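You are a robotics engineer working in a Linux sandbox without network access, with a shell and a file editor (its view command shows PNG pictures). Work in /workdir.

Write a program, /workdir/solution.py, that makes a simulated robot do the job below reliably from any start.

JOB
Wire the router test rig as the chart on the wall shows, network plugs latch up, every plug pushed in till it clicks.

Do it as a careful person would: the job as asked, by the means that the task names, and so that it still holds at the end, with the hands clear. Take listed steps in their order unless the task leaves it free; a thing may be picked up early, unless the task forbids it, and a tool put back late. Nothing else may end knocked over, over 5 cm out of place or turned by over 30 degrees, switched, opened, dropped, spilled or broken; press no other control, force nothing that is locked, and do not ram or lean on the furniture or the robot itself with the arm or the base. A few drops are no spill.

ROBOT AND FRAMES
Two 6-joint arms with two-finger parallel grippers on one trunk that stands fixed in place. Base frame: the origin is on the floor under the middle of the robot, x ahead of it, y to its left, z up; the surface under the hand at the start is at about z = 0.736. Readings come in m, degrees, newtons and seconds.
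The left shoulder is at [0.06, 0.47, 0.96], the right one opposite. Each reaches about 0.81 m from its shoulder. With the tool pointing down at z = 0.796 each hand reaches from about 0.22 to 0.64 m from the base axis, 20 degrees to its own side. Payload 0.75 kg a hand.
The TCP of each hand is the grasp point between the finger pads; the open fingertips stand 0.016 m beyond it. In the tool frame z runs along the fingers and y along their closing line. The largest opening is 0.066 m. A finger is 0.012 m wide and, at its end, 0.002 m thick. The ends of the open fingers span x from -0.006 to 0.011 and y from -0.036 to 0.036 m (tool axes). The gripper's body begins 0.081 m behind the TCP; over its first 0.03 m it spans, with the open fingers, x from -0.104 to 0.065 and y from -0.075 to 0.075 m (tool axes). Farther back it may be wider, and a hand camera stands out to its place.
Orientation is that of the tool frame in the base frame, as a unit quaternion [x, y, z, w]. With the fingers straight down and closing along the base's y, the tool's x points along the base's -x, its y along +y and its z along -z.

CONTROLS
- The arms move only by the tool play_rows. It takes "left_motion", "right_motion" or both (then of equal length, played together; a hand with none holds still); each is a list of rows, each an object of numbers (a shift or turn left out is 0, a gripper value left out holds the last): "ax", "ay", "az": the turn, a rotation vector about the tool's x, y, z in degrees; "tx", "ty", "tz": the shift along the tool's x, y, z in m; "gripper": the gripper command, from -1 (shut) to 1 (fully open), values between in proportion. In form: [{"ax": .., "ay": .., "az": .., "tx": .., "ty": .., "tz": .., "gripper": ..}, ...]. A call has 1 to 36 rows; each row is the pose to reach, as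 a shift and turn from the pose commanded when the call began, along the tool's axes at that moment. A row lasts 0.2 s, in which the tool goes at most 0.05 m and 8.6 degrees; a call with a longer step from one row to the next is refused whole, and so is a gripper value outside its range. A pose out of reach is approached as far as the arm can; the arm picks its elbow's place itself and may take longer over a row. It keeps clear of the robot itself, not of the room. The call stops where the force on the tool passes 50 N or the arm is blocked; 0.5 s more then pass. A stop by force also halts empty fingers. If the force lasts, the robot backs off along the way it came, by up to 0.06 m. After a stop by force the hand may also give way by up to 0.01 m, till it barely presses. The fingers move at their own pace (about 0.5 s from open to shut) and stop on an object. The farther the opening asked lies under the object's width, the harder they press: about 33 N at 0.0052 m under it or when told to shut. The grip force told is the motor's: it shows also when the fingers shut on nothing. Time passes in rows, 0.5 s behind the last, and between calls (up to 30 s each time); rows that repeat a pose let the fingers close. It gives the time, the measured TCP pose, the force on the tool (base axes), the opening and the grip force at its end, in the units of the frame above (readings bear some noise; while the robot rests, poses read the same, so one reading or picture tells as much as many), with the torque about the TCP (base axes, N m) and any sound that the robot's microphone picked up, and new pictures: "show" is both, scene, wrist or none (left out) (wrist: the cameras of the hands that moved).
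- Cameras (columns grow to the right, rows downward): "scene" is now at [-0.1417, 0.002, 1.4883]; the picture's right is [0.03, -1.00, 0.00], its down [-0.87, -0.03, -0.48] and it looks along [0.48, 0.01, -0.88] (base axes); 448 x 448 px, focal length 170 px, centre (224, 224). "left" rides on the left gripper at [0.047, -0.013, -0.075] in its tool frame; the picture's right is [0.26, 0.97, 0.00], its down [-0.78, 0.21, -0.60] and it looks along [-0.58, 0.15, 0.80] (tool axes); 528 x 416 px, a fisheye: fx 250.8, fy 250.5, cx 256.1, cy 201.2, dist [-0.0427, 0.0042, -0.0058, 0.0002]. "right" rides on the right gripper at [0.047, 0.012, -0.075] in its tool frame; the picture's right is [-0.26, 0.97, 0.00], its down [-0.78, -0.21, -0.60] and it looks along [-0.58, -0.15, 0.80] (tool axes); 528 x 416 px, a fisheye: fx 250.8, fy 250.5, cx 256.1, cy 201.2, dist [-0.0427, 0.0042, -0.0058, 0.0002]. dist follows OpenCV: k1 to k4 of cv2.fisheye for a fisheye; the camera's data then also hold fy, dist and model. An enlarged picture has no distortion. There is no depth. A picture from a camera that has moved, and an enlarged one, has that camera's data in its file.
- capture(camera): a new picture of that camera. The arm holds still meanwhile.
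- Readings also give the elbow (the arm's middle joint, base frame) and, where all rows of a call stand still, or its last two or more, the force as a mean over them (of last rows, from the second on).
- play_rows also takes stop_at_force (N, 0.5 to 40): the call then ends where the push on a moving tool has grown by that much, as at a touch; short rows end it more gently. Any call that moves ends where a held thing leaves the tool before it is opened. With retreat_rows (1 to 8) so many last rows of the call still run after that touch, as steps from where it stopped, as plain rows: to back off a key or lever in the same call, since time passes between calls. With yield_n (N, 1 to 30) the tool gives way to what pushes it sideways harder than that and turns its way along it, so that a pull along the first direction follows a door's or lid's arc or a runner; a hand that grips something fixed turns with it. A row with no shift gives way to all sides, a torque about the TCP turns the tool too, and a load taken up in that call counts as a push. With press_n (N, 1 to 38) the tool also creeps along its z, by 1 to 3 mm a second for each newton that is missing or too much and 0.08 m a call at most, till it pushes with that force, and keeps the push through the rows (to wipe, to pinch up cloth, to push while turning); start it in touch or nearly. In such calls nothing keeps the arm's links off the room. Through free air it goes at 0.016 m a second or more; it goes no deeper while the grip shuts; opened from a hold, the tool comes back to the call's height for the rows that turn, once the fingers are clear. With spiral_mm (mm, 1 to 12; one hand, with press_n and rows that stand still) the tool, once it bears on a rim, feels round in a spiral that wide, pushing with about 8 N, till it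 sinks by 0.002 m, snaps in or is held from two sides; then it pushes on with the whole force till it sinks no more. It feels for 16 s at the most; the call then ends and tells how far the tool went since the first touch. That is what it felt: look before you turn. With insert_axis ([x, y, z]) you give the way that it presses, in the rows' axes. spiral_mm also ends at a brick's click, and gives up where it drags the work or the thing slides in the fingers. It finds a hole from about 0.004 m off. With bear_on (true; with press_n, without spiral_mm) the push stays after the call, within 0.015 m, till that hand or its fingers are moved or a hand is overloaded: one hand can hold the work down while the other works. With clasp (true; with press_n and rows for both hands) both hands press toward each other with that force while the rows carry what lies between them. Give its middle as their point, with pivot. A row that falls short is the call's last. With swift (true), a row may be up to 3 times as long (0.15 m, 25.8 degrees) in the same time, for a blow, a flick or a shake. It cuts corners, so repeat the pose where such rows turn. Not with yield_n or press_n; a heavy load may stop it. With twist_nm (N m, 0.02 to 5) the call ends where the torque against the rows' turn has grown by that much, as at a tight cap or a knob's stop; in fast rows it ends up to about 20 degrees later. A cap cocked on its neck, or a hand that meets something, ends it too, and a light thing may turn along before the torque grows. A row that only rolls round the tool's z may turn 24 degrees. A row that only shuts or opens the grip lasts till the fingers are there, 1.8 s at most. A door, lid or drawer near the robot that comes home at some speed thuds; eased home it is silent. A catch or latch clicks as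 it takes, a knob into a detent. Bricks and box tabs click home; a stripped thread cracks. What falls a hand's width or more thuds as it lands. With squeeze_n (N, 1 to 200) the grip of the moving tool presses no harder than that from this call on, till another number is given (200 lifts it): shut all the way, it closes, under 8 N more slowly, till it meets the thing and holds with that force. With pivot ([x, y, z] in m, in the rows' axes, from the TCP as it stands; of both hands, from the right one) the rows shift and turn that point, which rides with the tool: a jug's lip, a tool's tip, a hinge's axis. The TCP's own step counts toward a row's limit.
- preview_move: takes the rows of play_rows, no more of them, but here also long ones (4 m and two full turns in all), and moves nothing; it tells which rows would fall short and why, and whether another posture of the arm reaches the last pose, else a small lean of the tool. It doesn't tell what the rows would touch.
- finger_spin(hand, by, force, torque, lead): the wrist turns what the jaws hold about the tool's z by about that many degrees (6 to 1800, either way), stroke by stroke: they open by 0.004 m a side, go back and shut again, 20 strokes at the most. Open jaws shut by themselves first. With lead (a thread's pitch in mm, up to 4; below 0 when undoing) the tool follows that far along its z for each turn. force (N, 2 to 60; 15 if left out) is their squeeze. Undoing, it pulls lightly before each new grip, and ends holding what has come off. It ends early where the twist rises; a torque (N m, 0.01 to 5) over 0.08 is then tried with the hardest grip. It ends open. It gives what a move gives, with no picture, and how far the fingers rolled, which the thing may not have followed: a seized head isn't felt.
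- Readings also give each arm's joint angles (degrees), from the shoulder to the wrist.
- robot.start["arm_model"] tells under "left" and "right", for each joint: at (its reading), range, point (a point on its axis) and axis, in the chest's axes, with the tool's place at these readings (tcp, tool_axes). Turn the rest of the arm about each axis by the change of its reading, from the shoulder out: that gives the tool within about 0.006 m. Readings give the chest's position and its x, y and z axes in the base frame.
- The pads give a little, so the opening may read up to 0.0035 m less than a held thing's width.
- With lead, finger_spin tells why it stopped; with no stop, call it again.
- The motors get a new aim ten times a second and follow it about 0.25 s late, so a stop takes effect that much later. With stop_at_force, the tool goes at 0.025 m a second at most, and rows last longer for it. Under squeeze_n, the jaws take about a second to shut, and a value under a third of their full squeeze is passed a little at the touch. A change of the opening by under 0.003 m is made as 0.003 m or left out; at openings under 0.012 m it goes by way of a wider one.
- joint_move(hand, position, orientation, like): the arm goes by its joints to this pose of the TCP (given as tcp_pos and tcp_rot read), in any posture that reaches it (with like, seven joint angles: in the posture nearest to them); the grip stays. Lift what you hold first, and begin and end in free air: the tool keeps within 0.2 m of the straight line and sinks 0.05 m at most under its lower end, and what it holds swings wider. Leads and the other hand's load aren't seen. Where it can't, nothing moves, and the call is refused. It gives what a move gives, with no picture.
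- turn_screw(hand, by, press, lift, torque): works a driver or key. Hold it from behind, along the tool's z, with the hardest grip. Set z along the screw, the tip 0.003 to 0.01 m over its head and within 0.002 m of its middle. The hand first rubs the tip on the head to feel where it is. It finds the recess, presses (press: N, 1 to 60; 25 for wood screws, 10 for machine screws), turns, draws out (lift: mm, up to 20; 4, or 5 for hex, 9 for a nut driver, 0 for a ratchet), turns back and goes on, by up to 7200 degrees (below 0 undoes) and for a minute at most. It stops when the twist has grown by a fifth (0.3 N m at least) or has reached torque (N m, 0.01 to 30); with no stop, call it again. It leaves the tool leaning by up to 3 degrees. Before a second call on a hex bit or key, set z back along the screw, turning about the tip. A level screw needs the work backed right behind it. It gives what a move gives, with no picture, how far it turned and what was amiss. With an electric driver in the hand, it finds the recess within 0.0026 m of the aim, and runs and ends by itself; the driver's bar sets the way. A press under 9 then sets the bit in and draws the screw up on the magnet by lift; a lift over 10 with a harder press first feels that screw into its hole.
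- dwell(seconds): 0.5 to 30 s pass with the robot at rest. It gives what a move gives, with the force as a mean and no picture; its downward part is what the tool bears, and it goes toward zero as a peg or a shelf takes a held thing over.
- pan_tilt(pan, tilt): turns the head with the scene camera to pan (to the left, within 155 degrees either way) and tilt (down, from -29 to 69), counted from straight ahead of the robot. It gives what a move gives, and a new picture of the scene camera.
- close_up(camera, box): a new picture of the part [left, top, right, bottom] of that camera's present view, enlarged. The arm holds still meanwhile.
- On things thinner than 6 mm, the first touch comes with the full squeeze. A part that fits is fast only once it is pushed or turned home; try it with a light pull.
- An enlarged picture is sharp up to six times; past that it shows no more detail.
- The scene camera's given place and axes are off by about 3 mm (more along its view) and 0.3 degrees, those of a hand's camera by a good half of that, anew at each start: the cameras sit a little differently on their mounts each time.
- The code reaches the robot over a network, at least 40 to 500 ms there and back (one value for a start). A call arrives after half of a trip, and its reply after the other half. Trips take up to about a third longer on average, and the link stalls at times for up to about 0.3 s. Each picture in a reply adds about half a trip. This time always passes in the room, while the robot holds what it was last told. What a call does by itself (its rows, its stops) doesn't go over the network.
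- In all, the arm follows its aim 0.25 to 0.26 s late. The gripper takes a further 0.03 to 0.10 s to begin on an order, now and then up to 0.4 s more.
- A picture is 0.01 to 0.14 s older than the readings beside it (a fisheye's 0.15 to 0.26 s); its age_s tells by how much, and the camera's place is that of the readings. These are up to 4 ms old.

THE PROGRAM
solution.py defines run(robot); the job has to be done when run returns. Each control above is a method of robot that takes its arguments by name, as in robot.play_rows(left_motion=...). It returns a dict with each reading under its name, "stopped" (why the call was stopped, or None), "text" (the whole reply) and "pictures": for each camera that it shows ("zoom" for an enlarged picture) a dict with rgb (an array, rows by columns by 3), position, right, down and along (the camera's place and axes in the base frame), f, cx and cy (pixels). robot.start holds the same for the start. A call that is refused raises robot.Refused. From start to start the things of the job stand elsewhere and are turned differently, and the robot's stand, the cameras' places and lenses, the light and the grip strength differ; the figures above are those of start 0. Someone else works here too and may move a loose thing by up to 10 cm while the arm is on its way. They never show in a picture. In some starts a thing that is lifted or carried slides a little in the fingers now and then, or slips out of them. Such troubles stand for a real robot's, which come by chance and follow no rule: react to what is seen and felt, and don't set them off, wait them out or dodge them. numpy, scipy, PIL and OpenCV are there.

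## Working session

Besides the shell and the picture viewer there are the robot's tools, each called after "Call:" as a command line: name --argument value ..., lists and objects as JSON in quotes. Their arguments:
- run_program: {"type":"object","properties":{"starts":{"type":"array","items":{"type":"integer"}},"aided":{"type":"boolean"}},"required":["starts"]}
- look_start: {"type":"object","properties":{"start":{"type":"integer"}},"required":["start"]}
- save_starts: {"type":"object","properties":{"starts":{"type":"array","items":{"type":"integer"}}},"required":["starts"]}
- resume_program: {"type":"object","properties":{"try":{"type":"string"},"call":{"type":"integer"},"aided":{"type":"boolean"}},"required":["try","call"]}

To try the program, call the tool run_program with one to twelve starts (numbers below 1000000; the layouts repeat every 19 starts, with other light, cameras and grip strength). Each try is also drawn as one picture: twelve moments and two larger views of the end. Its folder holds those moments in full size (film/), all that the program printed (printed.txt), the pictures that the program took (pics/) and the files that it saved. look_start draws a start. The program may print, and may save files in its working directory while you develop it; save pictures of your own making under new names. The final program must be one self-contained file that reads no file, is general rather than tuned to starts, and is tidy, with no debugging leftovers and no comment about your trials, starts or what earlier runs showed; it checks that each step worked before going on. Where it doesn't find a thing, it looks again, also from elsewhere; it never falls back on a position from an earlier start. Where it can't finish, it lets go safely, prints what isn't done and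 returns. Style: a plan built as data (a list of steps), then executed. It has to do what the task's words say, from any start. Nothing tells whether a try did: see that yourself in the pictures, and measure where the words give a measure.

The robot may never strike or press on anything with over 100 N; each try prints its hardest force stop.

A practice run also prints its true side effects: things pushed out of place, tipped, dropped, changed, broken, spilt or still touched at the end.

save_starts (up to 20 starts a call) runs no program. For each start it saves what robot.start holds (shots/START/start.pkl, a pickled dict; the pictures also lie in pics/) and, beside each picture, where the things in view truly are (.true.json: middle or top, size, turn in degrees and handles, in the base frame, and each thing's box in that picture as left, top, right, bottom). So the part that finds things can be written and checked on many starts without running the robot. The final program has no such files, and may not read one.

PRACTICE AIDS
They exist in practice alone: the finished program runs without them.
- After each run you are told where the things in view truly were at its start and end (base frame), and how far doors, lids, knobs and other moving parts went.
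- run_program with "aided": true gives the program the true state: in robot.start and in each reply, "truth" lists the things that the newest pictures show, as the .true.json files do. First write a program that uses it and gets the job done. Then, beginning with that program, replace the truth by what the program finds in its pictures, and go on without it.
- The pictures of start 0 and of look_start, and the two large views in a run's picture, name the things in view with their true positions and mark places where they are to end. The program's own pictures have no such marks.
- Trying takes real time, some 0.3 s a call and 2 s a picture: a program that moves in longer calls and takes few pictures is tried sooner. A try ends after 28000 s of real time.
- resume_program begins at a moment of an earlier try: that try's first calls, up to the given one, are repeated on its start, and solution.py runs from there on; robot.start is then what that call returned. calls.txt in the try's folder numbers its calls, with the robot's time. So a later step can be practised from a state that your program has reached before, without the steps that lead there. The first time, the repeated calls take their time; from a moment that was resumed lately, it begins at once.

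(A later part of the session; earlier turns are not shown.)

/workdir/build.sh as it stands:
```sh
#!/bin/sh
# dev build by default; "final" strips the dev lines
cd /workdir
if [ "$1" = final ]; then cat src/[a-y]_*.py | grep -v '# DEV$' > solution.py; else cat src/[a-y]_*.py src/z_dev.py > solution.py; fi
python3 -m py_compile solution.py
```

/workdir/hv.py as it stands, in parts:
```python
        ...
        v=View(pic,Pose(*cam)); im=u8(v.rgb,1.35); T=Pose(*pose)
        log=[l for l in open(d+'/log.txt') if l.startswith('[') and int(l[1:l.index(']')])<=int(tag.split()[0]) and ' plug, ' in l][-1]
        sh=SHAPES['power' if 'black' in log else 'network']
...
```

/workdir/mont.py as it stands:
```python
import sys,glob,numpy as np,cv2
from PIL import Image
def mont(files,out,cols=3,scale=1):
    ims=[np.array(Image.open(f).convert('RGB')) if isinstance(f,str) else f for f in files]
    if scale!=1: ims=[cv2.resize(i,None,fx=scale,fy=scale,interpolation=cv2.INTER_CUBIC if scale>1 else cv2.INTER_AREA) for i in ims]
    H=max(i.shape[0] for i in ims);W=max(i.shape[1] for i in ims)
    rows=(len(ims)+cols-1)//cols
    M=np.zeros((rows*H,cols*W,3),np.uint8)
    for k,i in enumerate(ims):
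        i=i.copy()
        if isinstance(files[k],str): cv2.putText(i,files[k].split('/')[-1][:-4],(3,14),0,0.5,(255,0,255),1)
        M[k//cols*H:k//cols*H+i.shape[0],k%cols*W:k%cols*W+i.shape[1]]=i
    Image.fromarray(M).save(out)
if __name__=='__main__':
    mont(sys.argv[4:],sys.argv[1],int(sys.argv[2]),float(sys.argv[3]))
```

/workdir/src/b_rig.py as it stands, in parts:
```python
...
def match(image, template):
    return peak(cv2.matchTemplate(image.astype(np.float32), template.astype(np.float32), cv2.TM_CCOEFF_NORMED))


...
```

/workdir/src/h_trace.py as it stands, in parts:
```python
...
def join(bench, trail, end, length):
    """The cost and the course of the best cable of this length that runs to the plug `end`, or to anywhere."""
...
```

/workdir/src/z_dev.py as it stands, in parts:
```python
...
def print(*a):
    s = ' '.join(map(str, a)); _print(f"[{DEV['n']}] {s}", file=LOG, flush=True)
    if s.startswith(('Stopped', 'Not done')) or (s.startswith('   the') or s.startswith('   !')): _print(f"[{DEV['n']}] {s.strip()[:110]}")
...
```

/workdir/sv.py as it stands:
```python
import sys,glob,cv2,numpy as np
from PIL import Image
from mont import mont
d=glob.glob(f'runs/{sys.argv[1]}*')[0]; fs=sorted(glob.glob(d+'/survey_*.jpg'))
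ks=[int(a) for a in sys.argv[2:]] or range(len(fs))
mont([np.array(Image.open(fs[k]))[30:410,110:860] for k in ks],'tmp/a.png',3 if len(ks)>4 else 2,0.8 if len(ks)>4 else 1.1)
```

View /workdir/tmp/a.png

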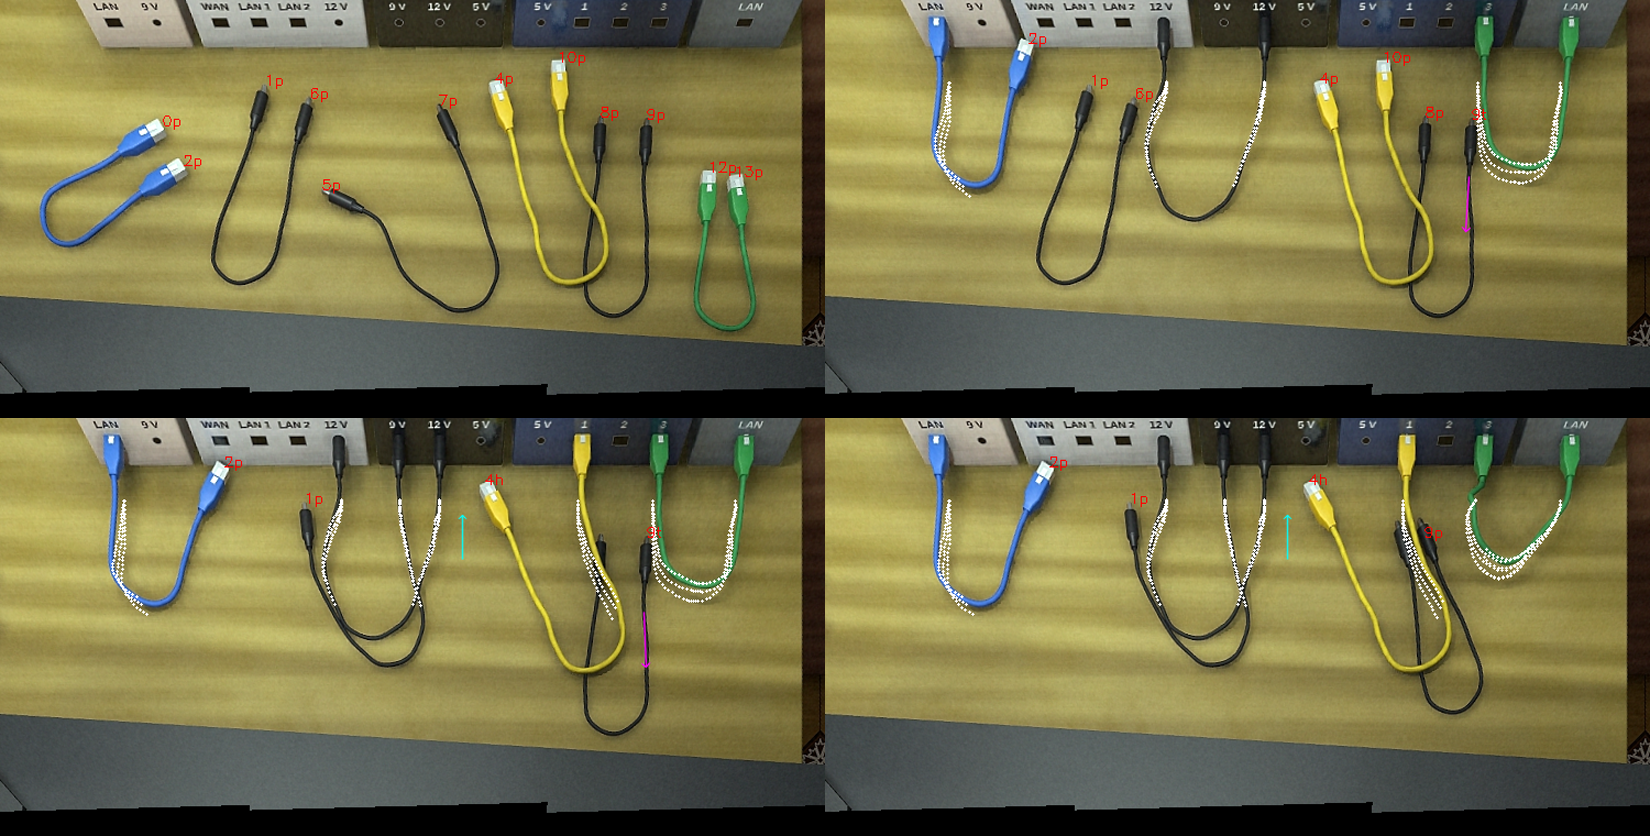

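```bash
cd /workdir; ./build.sh
```

```text
(no output)
```

Call:
run_program --starts '[0,1,2,3]' --aided true

```text
start 0: the program ran to its end; ended at 1010 s after 537 calls; force stops 4, the hardest at 50 N; side effects: none; picture: runs/018_start0/film.png
truly, at the start (base frame, m): blue network lead middle [0.31, 0.378, 0.739]; blue network plug middle [0.369, 0.328, 0.742], turned -146.0 degrees; blue network plug middle [0.335, 0.307, 0.742], turned -144.0 degrees; yellow network lead middle [0.332, -0.056, 0.741]; yellow network plug middle [0.419, 0.003, 0.742], turned -69.0 degrees; yellow network plug middle [0.44, -0.048, 0.742], turned -83.0 degrees; green network lead middle [0.275, -0.209, 0.739]; green network plug middle [0.349, -0.188, 0.742], turned -89.0 degrees; green network plug middle [0.347, -0.216, 0.742], turned -79.0 degrees; power lead middle [0.309, 0.223, 0.739]; power plug middle [0.406, 0.223, 0.742], turned -102.0 degrees; power plug middle [0.397, 0.182, 0.742], turned -102.0 degrees; power lead middle [0.29, 0.044, 0.739]; power plug middle [0.326, 0.143, 0.742], turned -22.0 degrees; power plug middle [0.4, 0.051, 0.742], turned -62.0 degrees; power lead middle [0.302, -0.11, 0.739]
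truly, at the end (base frame, m): blue network lead middle [0.378, 0.297, 0.758]; blue network plug middle [0.446, 0.348, 0.766], turned -86.0 degrees; blue network plug middle [0.452, 0.254, 0.766], turned -87.0 degrees; yellow network lead middle [0.317, 0.173, 0.747]; yellow network plug middle [0.456, 0.186, 0.766], turned -86.0 degrees; yellow network plug middle [0.336, 0.06, 0.743], turned -136.0 degrees; green network lead middle [0.405, -0.173, 0.761]; green network plug middle [0.475, -0.131, 0.767], turned -86.0 degrees; green network plug middle [0.48, -0.206, 0.766], turned -87.0 degrees; power lead middle [0.376, 0.199, 0.756]; power plug middle [0.446, 0.31, 0.766], turned -86.0 degrees; power plug middle [0.46, 0.098, 0.766], turned -87.0 degrees; power lead middle [0.368, 0.118, 0.75]; power plug middle [0.456, 0.15, 0.766], turned -86.0 degrees; power plug middle [0.461, 0.062, 0.766], turned -89.0 degrees; power lead middle [0.395, 0.031, 0.749]
[114] the plug sits badly in the fingers
[537] Stopped: too many moves have failed
[537] Not done: yellow lead from router LAN 2 to switch 1
23 moves, 1369 s

start 1: the program ran to its end; ended at 897 s after 451 calls; force stops 4, the hardest at 50 N; side effects: none; picture: runs/018_start1/film.png
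truly, at the start (base frame, m): blue network lead middle [0.279, 0.34, 0.735]; blue network plug middle [0.346, 0.379, 0.738], turned -76.0 degrees; blue network plug middle [0.356, 0.338, 0.738], turned -76.0 degrees; yellow network lead middle [0.329, -0.002, 0.735]; yellow network plug middle [0.425, 0.028, 0.738], turned -88.0 degrees; yellow network plug middle [0.437, 0.002, 0.738], turned -78.0 degrees; green network lead middle [0.262, -0.188, 0.737]; green network plug middle [0.341, -0.183, 0.739], turned -102.0 degrees; green network plug middle [0.324, -0.235, 0.738], turned -111.0 degrees; power lead middle [0.352, 0.25, 0.734]; power plug middle [0.433, 0.234, 0.737], turned -134.0 degrees; power plug middle [0.432, 0.176, 0.737], turned -136.0 degrees; power lead middle [0.303, 0.07, 0.734]; power plug middle [0.356, 0.141, 0.737], turned -58.0 degrees; power plug middle [0.406, 0.103, 0.737], turned -65.0 degrees; power lead middle [0.297, -0.125, 0.734]
truly, at the end (base frame, m): blue network lead middle [0.372, 0.308, 0.754]; blue network plug middle [0.441, 0.357, 0.762], turned -87.0 degrees; blue network plug middle [0.445, 0.264, 0.762], turned -88.0 degrees; yellow network lead middle [0.374, 0.067, 0.753]; yellow network plug middle [0.448, 0.195, 0.762], turned -87.0 degrees; yellow network plug middle [0.46, -0.054, 0.762], turned -87.0 degrees; green network lead middle [0.392, -0.163, 0.756]; green network plug middle [0.463, -0.122, 0.762], turned -87.0 degrees; green network plug middle [0.466, -0.197, 0.762], turned -87.0 degrees; power lead middle [0.365, 0.21, 0.752]; power plug middle [0.441, 0.319, 0.762], turned -86.0 degrees; power plug middle [0.444, 0.107, 0.76], turned -89.0 degrees; power lead middle [0.358, 0.111, 0.745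]; power plug middle [0.448, 0.159, 0.762], turned -87.0 degrees; power plug middle [0.452, 0.071, 0.761], turned -87.0 degrees; power lead middle [0.369, 0.012, 0.747]
[54] the fingers stand 0.0 mm apart, so they don't hold the plug
[158] the fingers stand 0.0 mm apart, so they don't hold the plug
[378] the fingers don't hold the cable
[401] the plug isn't where it was seen
[451] Stopped: no loose plug can be taken
[451] Not done: black lead from modem 9 V to power unit 9 V
18 moves, 1241 s

start 2: the program ran to its end; ended at 1006 s after 419 calls; force stops 2, the hardest at 50 N; side effects: none; picture: runs/018_start2/film.png
truly, at the start (base frame, m): blue network lead middle [0.259, 0.365, 0.74]; blue network plug middle [0.329, 0.396, 0.743], turned -82.0 degrees; blue network plug middle [0.335, 0.355, 0.743], turned -82.0 degrees; yellow network lead middle [0.346, 0.059, 0.739]; yellow network plug middle [0.442, 0.102, 0.743], turned -77.0 degrees; yellow network plug middle [0.452, 0.061, 0.743], turned -77.0 degrees; green network lead middle [0.327, -0.077, 0.743]; green network plug middle [0.414, -0.106, 0.743], turned -97.0 degrees; green network plug middle [0.321, -0.149, 0.743], turned -162.0 degrees; power lead middle [0.31, 0.376, 0.741]; power plug middle [0.415, 0.378, 0.742], turned -117.0 degrees; power plug middle [0.353, 0.268, 0.742], turned -149.0 degrees; power lead middle [0.271, 0.108, 0.739]; power plug middle [0.335, 0.189, 0.742], turned -42.0 degrees; power plug middle [0.368, 0.124, 0.742], turned -61.0 degrees; power lead middle [0.282, -0.083, 0.739]
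truly, at the end (base frame, m): blue network lead middle [0.259, 0.365, 0.74]; blue network plug middle [0.329, 0.396, 0.743], turned -82.0 degrees; blue network plug middle [0.335, 0.355, 0.743], turned -82.0 degrees; yellow network lead middle [0.357, 0.185, 0.746]; yellow network plug middle [0.463, 0.249, 0.767], turned -83.0 degrees; yellow network plug middle [0.441, 0.084, 0.743], turned -126.0 degrees; green network lead middle [0.434, -0.136, 0.755]; green network plug middle [0.489, -0.075, 0.744], turned -41.0 degrees; green network plug middle [0.508, -0.142, 0.767], turned -82.0 degrees; power lead middle [0.31, 0.376, 0.741]; power plug middle [0.415, 0.378, 0.742], turned -117.0 degrees; power plug middle [0.353, 0.268, 0.742], turned -149.0 degrees; power lead middle [0.351, 0.215, 0.746]; power plug middle [0.466, 0.213, 0.767], turned -84.0 degrees; power plug middle [0.389, 0.129, 0.742], turned -128.0 degrees; power lead middle [0.404, 0.083, 0.751]
[419] Stopped: too many moves have failed
[419] Not done: black lead from router 12 V to power unit 12 V
[419] Not done: black lead from modem 9 V to power unit 9 V
[419] Not done: blue lead from modem LAN to router WAN
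[419] Not done: green lead from switch 3 to disk station LAN
[419] Not done: yellow lead from router LAN 2 to switch 1
23 moves, 1235 s

start 3: the program ran to its end; ended at 887 s after 439 calls; force stops 2, the hardest at 50 N; side effects: none; picture: runs/018_start3/film.png
truly, at the start (base frame, m): blue network lead middle [0.351, 0.21, 0.736]; blue network plug middle [0.42, 0.244, 0.737], turned -80.0 degrees; blue network plug middle [0.427, 0.203, 0.737], turned -79.0 degrees; yellow network lead middle [0.313, -0.028, 0.734]; yellow network plug middle [0.424, -0.006, 0.737], turned -89.0 degrees; yellow network plug middle [0.408, -0.071, 0.737], turned -95.0 degrees; green network lead middle [0.245, -0.207, 0.735]; green network plug middle [0.322, -0.207, 0.737], turned -120.0 degrees; green network plug middle [0.304, -0.246, 0.738], turned -85.0 degrees; power lead middle [0.272, 0.165, 0.734]; power plug middle [0.363, 0.202, 0.737], turned -82.0 degrees; power plug middle [0.369, 0.16, 0.737], turned -79.0 degrees; power lead middle [0.329, 0.107, 0.735]; power plug middle [0.422, 0.069, 0.737], turned -122.0 degrees; power plug middle [0.393, 0.039, 0.737], turned -123.0 degrees; power lead middle [0.287, -0.08, 0.736]
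truly, at the end (base frame, m): blue network lead middle [0.407, 0.247, 0.753]; blue network plug middle [0.483, 0.286, 0.761], turned -96.0 degrees; blue network plug middle [0.473, 0.193, 0.761], turned -97.0 degrees; yellow network lead middle [0.372, 0.009, 0.753]; yellow network plug middle [0.466, 0.125, 0.761], turned -96.0 degrees; yellow network plug middle [0.439, -0.123, 0.761], turned -96.0 degrees; green network lead middle [0.356, -0.219, 0.755]; green network plug middle [0.432, -0.191, 0.761], turned -96.0 degrees; green network plug middle [0.424, -0.266, 0.761], turned -96.0 degrees; power lead middle [0.39, 0.151, 0.75]; power plug middle [0.477, 0.248, 0.761], turned -96.0 degrees; power plug middle [0.454, 0.037, 0.761], turned -96.0 degrees; power lead middle [0.364, 0.057, 0.746]; power plug middle [0.46, 0.089, 0.761], turned -96.0 degrees; power plug middle [0.451, 0.001, 0.761], turned -96.0 degrees; power lead middle [0.349, -0.053, 0.747]
[182] the plug can't be made out in the fingers
16 moves, 1177 s
```

```bash
cd /workdir; cat > lg.py <<'E'
"""lg.py RUN [from to]: compact log; with a range, full lines"""
import sys,glob,re
for d in sorted(glob.glob(f'runs/{sys.argv[1]}*')):
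    L=open(d+'/log.txt').read().split('\n'); print('==',d)
    if len(sys.argv)>2:
        for l in L:
            m=re.match(r'\[(\d+)\]',l)
            if m and int(sys.argv[2])<=int(m[1])<=int(sys.argv[3]): print(re.sub(r' +',' ',l)[:190])
        continue
    k=-1; out=[]
    for l in L:
        m=re.match(r'\[(\d+)\] (plug in|hand over|tug|turn over|unplug|push home): (\w+) plug, (.*), (\w)\w+ hand',l)
        if 'survey' in l: k+=1
        if m: out.append(f'{k}@{m[1]}:{m[2].split()[0]} {m[3][:3]} {m[4][-9:].replace(" ","")} {m[5]}')
        elif re.match(r'\[\d+\]    the',l): out[-1]+=' !'+l.split('   the')[1][:28]
    print(' | '.join(out))
E
python3 lg.py 018; python3 sv.py 018_start0 9 10 11 12 13 14 15 16 17 18 19 20
```

```text
== runs/018_start0
0@49:plug bla unit12V l | 1@78:plug bla uter12V l | 2@103:plug blu modemLAN l ! plug sits badly in the fing | 3@123:plug bla unit9V l | 4@149:plug blu outerWAN l | 5@175:plug blu modemLAN l | 6@201:plug bla modem9V l | 7@226:plug yel terLAN2 l | 8@251:plug bla witch5V r | 9@281:plug gre switch3 r | 10@307:plug gre ationLAN r | 11@332:plug bla unit5V l | 12@361:tug yel switch1 l | 13@376:hand yel switch1 l | 14@393:tug yel switch1 l | 15@405:tug yel switch1 l | 16@420:hand yel switch1 l | 17@436:tug yel switch1 l | 18@449:hand yel switch1 l | 19@466:tug yel switch1 l | 20@481:hand yel switch1 l | 21@497:tug yel switch1 l | 22@510:hand yel switch1 l | 23@527:tug yel switch1 l
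== runs/018_start1
0@49:plug bla unit12V l ! fingers stand 0.0 mm apart, | 1@61:plug blu outerWAN l | 2@87:plug blu modemLAN l | 3@112:plug bla unit12V l | 4@138:plug bla unit9V l ! fingers stand 0.0 mm apart, | 5@165:plug bla uter12V l | 6@191:plug bla modem9V l | 7@216:plug yel terLAN2 l | 8@242:plug bla witch5V r | 9@269:hand yel switch1 l | 10@289:plug bla unit5V l | 11@315:plug gre ationLAN r | 12@342:plug gre switch3 r | 13@368:tug yel switch1 l ! fingers don't hold the cabl | 14@385:tug yel switch1 l | 15@399:plug bla unit9V l ! plug isn't where it was see | 16@408:hand yel switch1 l | 17@425:plug yel switch1 r
== runs/018_start2
0@47:plug gre ationLAN r | 1@75:plug bla uter12V l | 2@102:plug yel terLAN2 l | 3@127:plug bla witch5V r | 4@154:plug bla unit5V l | 5@183:tug gre switch3 r | 6@197:tug gre switch3 r | 7@210:tug gre switch3 r | 8@222:tug gre switch3 r | 9@235:tug gre switch3 r | 10@247:tug gre switch3 r | 11@259:tug gre switch3 r | 12@271:tug gre switch3 r | 13@285:tug gre switch3 r | 14@297:tug gre switch3 r | 15@310:tug gre switch3 r | 16@323:tug gre switch3 r | 17@335:tug gre switch3 r | 18@347:tug gre switch3 r | 19@359:tug gre switch3 r | 20@373:tug gre switch3 r | 21@385:tug gre switch3 r | 22@397:tug gre switch3 r | 23@410:tug gre switch3 r
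== runs/018_start3
0@49:plug bla unit5V r | 1@75:plug gre switch3 r | 2@101:plug bla uter12V l | 3@132:plug yel switch1 r | 4@158:tug bla witch5V r | 5@171:plug bla witch5V r ! plug can't be made out in t | 6@191:plug bla witch5V r | 7@219:tug gre ationLAN r | 8@234:plug gre ationLAN r | 9@262:plug bla unit12V l | 10@291:plug bla unit9V l | 11@317:plug blu outerWAN l | 12@342:plug blu modemLAN l | 13@368:plug bla modem9V l | 14@396:tug yel terLAN2 l | 15@410:plug yel terLAN2 l
```

View /workdir/tmp/a.png

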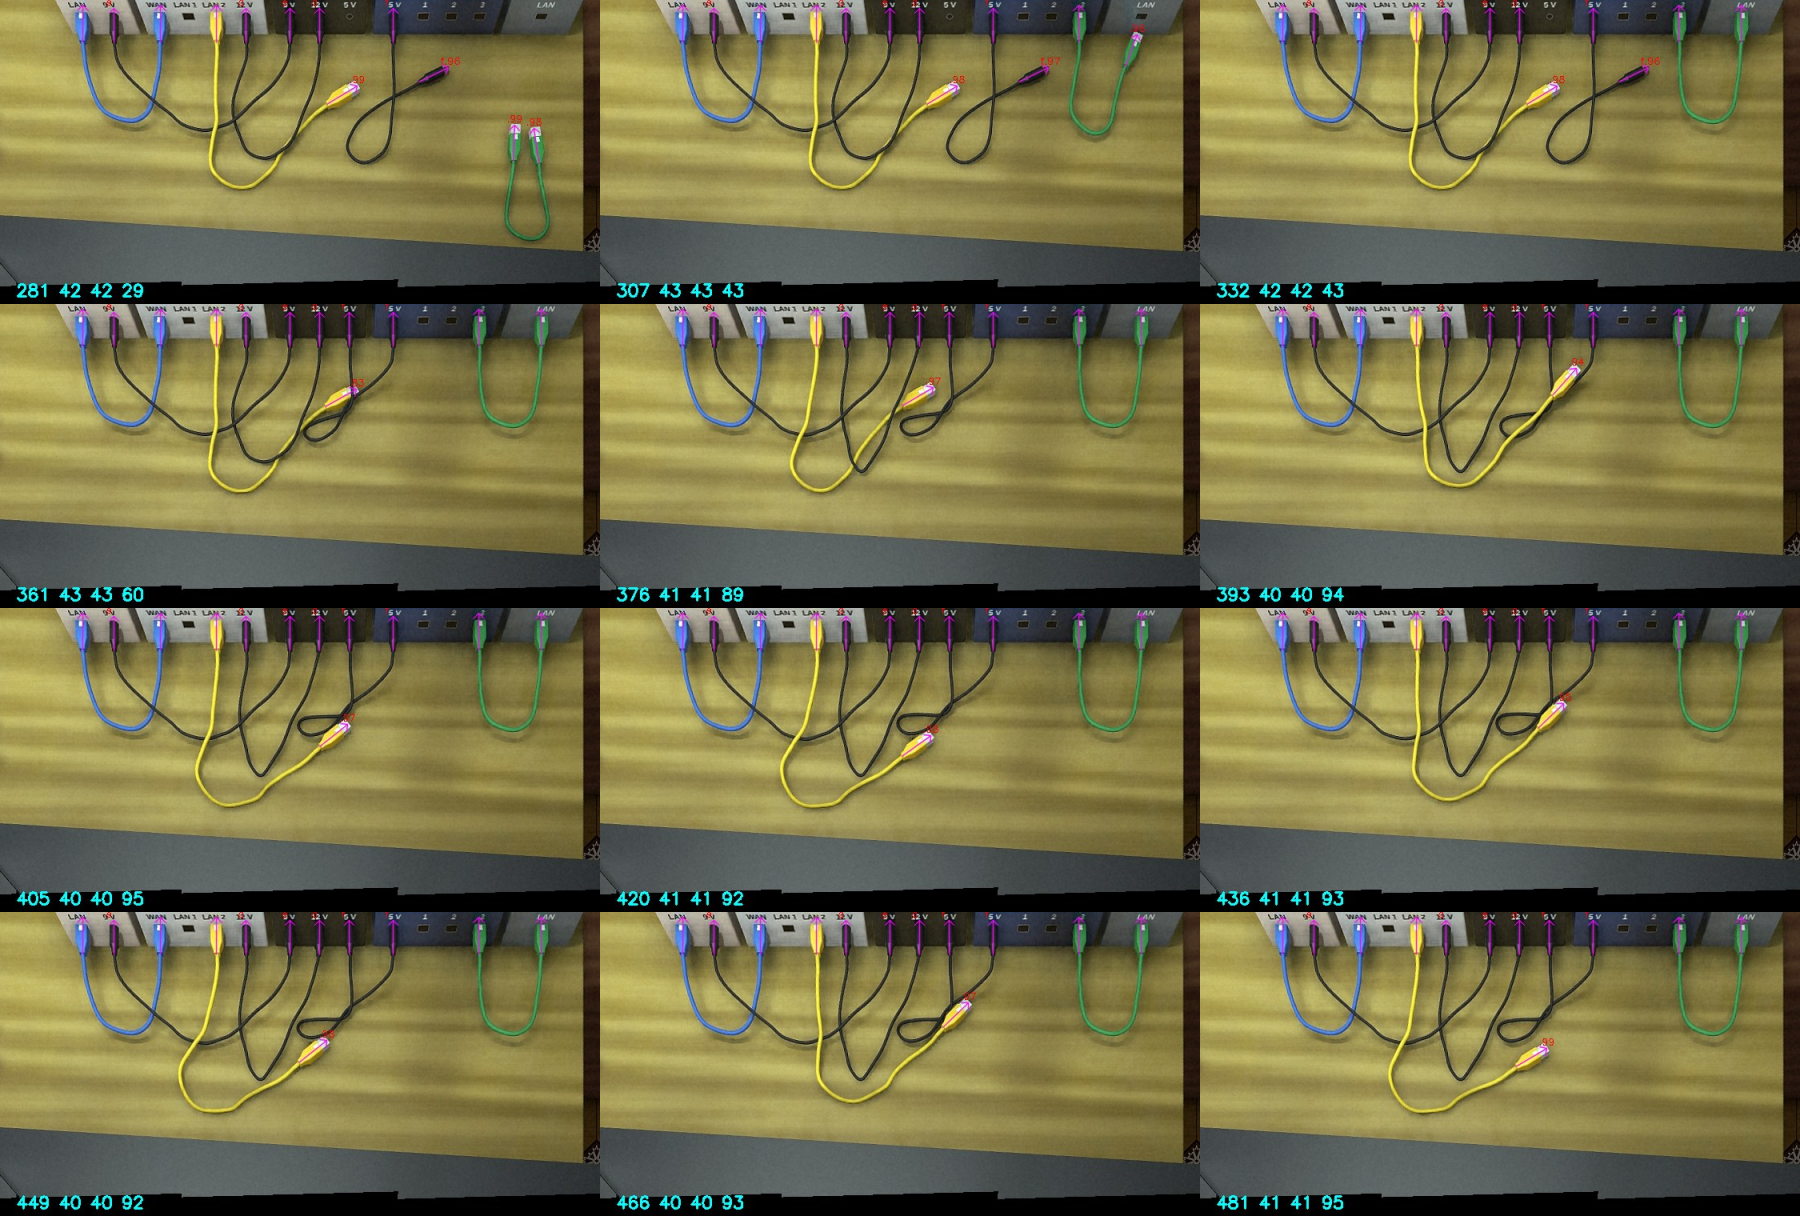

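```bash
cd /workdir && wc -l src/*.py && ls runs | tail -20
```

```text
  161 src/a_base.py
  118 src/b_rig.py
  212 src/c_arm.py
  171 src/d_plug.py
  175 src/e_hand.py
  160 src/f_bench.py
   66 src/g_chart.py
  144 src/h_trace.py
  248 src/i_plan.py
  155 src/j_work.py
  177 src/k_job.py
   47 src/z_dev.py
 1834 total
006_start17
006_start18
007_start0
008_start0
008_start3
009_start0
010_start0
011_start0
012_start0
012_start5
013_start0
014_start0
015_start0
016_start20
016_start31
017_start0
018_start0
018_start1
018_start2
018_start3
```

```bash
cd /workdir && cat src/a_base.py src/e_hand.py
```

```text
"""Wires the router test rig as the chart on the wall shows.

The head camera reads the chart and finds the rig and the leads. Each plug is then taken from
the bench and led into its socket under the eye of the hand's own camera. Places are kept in
the rig's frame: x into the devices, y to the left along their fronts, z up from the bench.
"""
import itertools
from dataclasses import dataclass, replace

import cv2
import numpy as np
from scipy import ndimage
from scipy.optimize import least_squares
from scipy.spatial import KDTree
from scipy.spatial.transform import Rotation

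MM = 0.001
X, Y, Z = np.eye(3)


# ---------------------------------------------------------------- geometry

def unit(v):
    return v / np.linalg.norm(v, axis=-1, keepdims=True)


def turn(rotvec):
    return Rotation.from_rotvec(rotvec).as_matrix()


def rotvec(matrix):
    return Rotation.from_matrix(matrix).as_rotvec()


def heading(yaw):
    return np.array([np.cos(yaw), np.sin(yaw), 0.0])


def wrap(angle):
    return (angle + np.pi) % (2 * np.pi) - np.pi


@dataclass
class Pose:
    """A rigid frame: its axes are the columns of R, its origin is p."""
    R: np.ndarray
    p: np.ndarray

    def __matmul__(self, other):
        return Pose(self.R @ other.R, self.R @ other.p + self.p)

    def __call__(self, points):
        return np.asarray(points) @ self.R.T + self.p

    def inverse(self):
        return Pose(self.R.T, -self.R.T @ self.p)

    def local(self, points):
        return (np.asarray(points) - self.p) @ self.R

    def shifted(self, shift):
        return Pose(self.R, self.p + shift)

    def nudged(self, six):
        """This frame shifted by six[:3] and turned about its origin by six[3:]."""
        return Pose(turn(six[3:]) @ self.R, self.p + six[:3])


class View:
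    """A picture with its camera. Pixel centres lie at whole numbers."""

    def __init__(self, picture, pose=None):
        self.picture = picture
        self.rgb = np.asarray(picture["rgb"], np.float32)
        self.focal = np.array([picture["f"], picture.get("fy", picture["f"])])
        self.centre = np.array([picture["cx"], picture["cy"]]) - 0.5
        self.dist = picture.get("dist") if picture.get("model") == "fisheye" else None
        axes = np.column_stack([picture["right"], picture["down"], picture["along"]])
        self.pose = pose or Pose(Rotation.from_matrix(axes).as_matrix(), np.array(picture["position"]))

    def seen_from(self, pose):
        return View(self.picture, pose)

    def pixels(self, local):
        """Where points given in the camera's own axes show."""
        if self.dist is None:
            return local[..., :2] / np.maximum(local[..., 2:], 1e-6) * self.focal + self.centre
        radius = np.maximum(np.linalg.norm(local[..., :2], axis=-1, keepdims=True), 1e-9)
        angle = np.minimum(np.arctan2(radius, local[..., 2:]), 1.4)
        return local[..., :2] / radius * self._bend(angle) * self.focal + self.centre

    def _bend(self, angle):
        return angle * (1 + sum(k * angle ** (2 * i + 2) for i, k in enumerate(self.dist)))

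    def project(self, points):
        return self.pixels(self.pose.local(points))

    def rays(self, pixels):
        flat = (np.asarray(pixels, float) - self.centre) / self.focal
        if self.dist is None:
            return unit(np.concatenate([flat, np.ones_like(flat[..., :1])], -1)) @ self.pose.R.T
        bent = np.maximum(np.linalg.norm(flat, axis=-1, keepdims=True), 1e-9)
        angles = np.linspace(0, 1.4, 400)
        angle = np.interp(bent, self._bend(angles), angles)
        return np.concatenate([flat / bent * np.sin(angle), np.cos(angle)], -1) @ self.pose.R.T

    def on_plane(self, pixels, normal, offset):
        rays = self.rays(pixels)
        return self.pose.p + rays * ((offset - self.pose.p @ normal) / (rays @ normal))[..., None]

    def shows(self, pixels, margin=1):
        height, width = self.rgb.shape[:2]
        inside = ((pixels >= margin) & (pixels <= [width - 1 - margin, height - 1 - margin])).all(-1)
        if self.dist is not None:
            inside &= np.linalg.norm(pixels - self.centre, axis=-1) < self.focal[0] - margin
        return inside

    def sample(self, points, image=None):
        """Colours at a grid of points, and which of these are in the picture."""
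        pixels = self.project(points).astype(np.float32)
        image = self.rgb if image is None else image
        colours = cv2.remap(image, pixels[..., 0], pixels[..., 1], cv2.INTER_LINEAR,
                            borderMode=cv2.BORDER_REPLICATE)
        return colours, self.shows(pixels)


def grid(centre, across, down, size, step):
    """A flat grid of points round centre, size = (width, height)."""
    columns, rows = (np.arange(-round(s / 2 / step), round(s / 2 / step) + 1) * step for s in size)
    return np.asarray(centre) + columns[None, :, None] * across + rows[:, None, None] * down


def mosaic(views, points):
    """Colours at a grid of points, each from the view that has it nearest its middle."""
    colours = np.zeros(points.shape, np.float32)
    best = np.full(points.shape[:2], np.inf)
    for view in views:
        sampled, inside = view.sample(points)
        off = np.abs(view.project(points) - np.array(view.rgb.shape[1::-1]) / 2).max(-1)
        better = inside & (off < best)
        colours[better], best[better] = sampled[better], off[better]
    return colours, np.isfinite(best)


def blur(image, sigma):
    return cv2.GaussianBlur(image, (0, 0), sigma)


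def log_grey(rgb):
    return np.log(rgb.mean(-1) + 12)


def peak(scores):
    """The highest score and its place (column, row) from the middle, to a fraction of a cell."""
    row, column = np.unravel_index(np.argmax(scores), scores.shape)
    if not (0 < row < scores.shape[0] - 1 and 0 < column < scores.shape[1] - 1):
        return -1.0, np.zeros(2)
    place = np.array([column, row], float) - (np.array(scores.shape[::-1]) - 1) / 2
    for k, (a, b, c) in enumerate((scores[row, column - 1:column + 2], scores[row - 1:row + 2, column])):
        place[k] += 0.5 * (a - c) / min(a - 2 * b + c, -1e-9)
    return float(scores[row, column]), place


# ---------------------------------------------------------------- moving a hand

FULL_OPENING = 66 * MM


def tool_axes(yaw, tilt, roll=0.0):
    """The fingers point down and by tilt toward the heading yaw."""
    return turn(yaw * Z) @ turn(roll * X) @ turn((np.pi - tilt) * Y)


def between(a, b, share):
    return Pose(turn(share * rotvec(b.R @ a.R.T)) @ a.R, a.p + share * (b.p - a.p))


class Trouble(Exception):
    """A step didn't go as planned."""


class Link:
    """The robot with its latest readings."""

    def __init__(self, robot):
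        self.robot, self.readings = robot, robot.start

    def call(self, control, **arguments):
        try:
            reply = getattr(self.robot, control)(**arguments)
        except self.robot.Refused as refusal:
            raise Trouble(f"the robot refused: {refusal}") from refusal
        if "clock" in reply:
            self.readings = reply
        return reply


class Hand:
    """Moves one hand to true poses in the rig's frame, allowing for its joints' sag and friction."""

    def __init__(self, link, name, calibration):
        self.link, self.name, self.calibration = link, name, calibration
        self.chain, self.side = calibration.chains[name], 1 if name == "left" else -1
        self.aim, self.bias, self.trust = self.q, np.zeros(6), np.zeros(6)
        self.eye = None
        self.rest = Pose(tool_axes(0, 0), np.array([0.22, 0.48 * self.side, 1.1]))
        self.ease = self.chain.solve(Pose(tool_axes(0, 0.3), np.array([0.35, 0.25 * self.side, 0.87])), self.q)

    def reading(self, key):
        return np.array(self.link.readings[f"{self.name}_{key}"])

    @property
    def read_pose(self):
        return Pose(Rotation.from_quat(self.reading("tcp_rot")).as_matrix(), self.reading("tcp_pos"))

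    @property
    def q(self):
        coarse = np.radians(self.reading("joint angles"))[JOINTS]
        fine = self.chain.solve(self.read_pose, coarse) if abs(coarse[4]) > 0.1 else None
        return coarse if fine is None else fine

    @property
    def pose(self):
        return self.calibration.true_pose(self.name, self.q, self.read_pose)

    @property
    def gap(self):
        return float(self.reading("finger_gap"))

    def joints_for(self, pose, near):
        """The joints' readings at which the tool truly has this pose, or None."""
        errors = self.calibration.joint_errors(self.name, near)
        true = self.chain.solve(self.calibration.rig @ pose, near + errors)
        return None if true is None else true - self.calibration.joint_errors(self.name, true - errors)

    def lead(self, q, way):
        """How far the motors' aim has to be ahead of joints that move this way."""
        weight = self.chain.weights(q[None])[0]
        sag = np.array([0, 0.71 - 0.245 * weight[1], -0.45, -0.18, -0.1, 0.05])
        friction = np.array([0.23, 0.25 + 0.055 * weight[1], 0.3, 0, 0, 0])
        return np.radians(sag + friction * way) + self.bias

    def strain(self, poses):
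        """How near these poses, taken in turn, bring the arm to its limits: 0 is at ease, over 1 is too far."""
        q, worst = self.ease, 0.0
        for pose in poses:
            start = self.calibration.true_pose(self.name, q, self.chain.forward(q))
            count = int(np.linalg.norm(rotvec(pose.R @ start.R.T)) / 0.7) + 1
            for share in np.arange(1, count + 1) / count:
                q = self.joints_for(between(start, pose, share), q)
                if q is None:
                    return np.inf
                points = self.chain.spread(q[None])[3][0]
                spare = min((q - self.chain.limits[:, 0]).min(), (self.chain.limits[:, 1] - q).min())
                worst = max(worst, (np.linalg.norm(points[4] - points[1]) - 0.54) / 0.04,
                            (0.45 - q[4]) / 0.25, (0.25 - spare) / 0.17)
        return worst

    def play(self, aims, opening=None, **options):
        """Plays rows of motor aims."""
        for first in range(0, len(aims), 36):
            start, rows = self.chain.forward(self.aim), []
            for aim in aims[first:first + 36]:
                step = start.inverse() @ self.chain.forward(aim)
                row = dict(zip(("tx", "ty", "tz", "ax", "ay", "az"), np.r_[step.p, np.degrees(rotvec(step.R))].tolist()))
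                rows.append(row if opening is None else {**row, "gripper": 2 * opening / FULL_OPENING - 1})
            reply = self.link.call("play_rows", **{f"{self.name}_motion": rows}, **options)
            self.aim = aim
            if reply["stopped"]:
                self.bias, self.trust = np.zeros(6), np.zeros(6)
                self.aim = self.q + self.lead(self.q, 0)
                break
        return reply

    def follow(self, path, free=True, **options):
        """Leads the joints along a path of readings. In free air the lead is learnt on the way."""
        start = self.q
        moves = np.diff([start, *path], axis=0)
        ways = np.sign(moves) * (np.abs(moves) * len(path) > 0.0005)
        aims = [q + self.lead(q, way) for q, way in zip(path, ways)]
        easing = np.linspace(self.aim, aims[0], int(np.abs(aims[0] - self.aim)[:3].max() / 0.04) + 2)[1:-1]
        reply = self.play([*easing, *aims, aims[-1]], **options)
        dev_follow(self, start, path, ways)  # DEV
        if free and not reply["stopped"]:
            slid = (self.q - start) * ways[-1] > 0.001
            slid[3:] = True
            self.trust = self.trust / (1 + np.abs(self.q - start).max() / 0.1)
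            self.bias += slid * (path[-1] - self.q) / (1.2 + self.trust)
            self.trust = np.minimum(self.trust + slid, 2.0)
        return reply

    def go(self, *poses, step=30 * MM, **options):
        """Goes in straight lines through these poses."""
        start, path = self.pose, [self.q]
        for pose in poses:
            count = int(np.ceil(max(np.linalg.norm(pose.p - start.p) / step,
                                    np.linalg.norm(rotvec(pose.R @ start.R.T)) / 0.09, 1e-9)))
            for share in np.arange(1, count + 1) / count:
                path.append(self.joints_for(between(start, pose, share), path[-1]))
                if path[-1] is None:
                    raise Trouble(f"the {self.name} hand can't reach there")
            start = pose
        stopped = self.follow(path[1:], **options)["stopped"]
        if stopped:
            raise Trouble(f"the {self.name} hand was stopped: {stopped}")

    def settle(self, pose, within):
        """Corrects the tool's place till it is this near the pose."""
        for _ in range(3):
            if np.linalg.norm(self.pose.p - pose.p) > within:
                self.go(pose)

    def grip(self, opening):
        return self.play([self.aim] * 4, opening)

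    def swing_to_rest(self):
        """Goes by the joints to the place of rest, out of the head camera's view."""
        self.link.call("joint_move", hand=self.name, position=self.rest.p.tolist(),
                       orientation=Rotation.from_matrix(self.rest.R).as_quat().tolist())
        self.aim, self.bias, self.trust = self.chain.solve(self.rest, self.q), np.zeros(6), np.zeros(6)

    def look(self):
        """A picture of the hand's camera, placed in the rig's frame."""
        picture = self.link.call("capture", camera=self.name)["pictures"][self.name]
        view = self.calibration.true_view(self.name, self.q, picture)
        self.eye = view.seen_from(self.pose.inverse() @ view.pose)
        return view

    def look_closely(self, at, half_width):
        """An enlarged picture round a point."""
        view = self.eye.seen_from(self.pose @ self.eye.pose)
        half = int(np.clip(half_width / np.linalg.norm(view.pose.p - at) * view.focal[0], 45, 150))
        middle = np.clip(view.project(at), half, np.array(view.rgb.shape[1::-1]) - half).astype(int)
        box = [*(middle - half).tolist(), *(middle + half).tolist()]
        picture = self.link.call("close_up", camera=self.name, box=box)["pictures"]["zoom"]
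        return self.calibration.true_view(self.name, self.q, picture)
```

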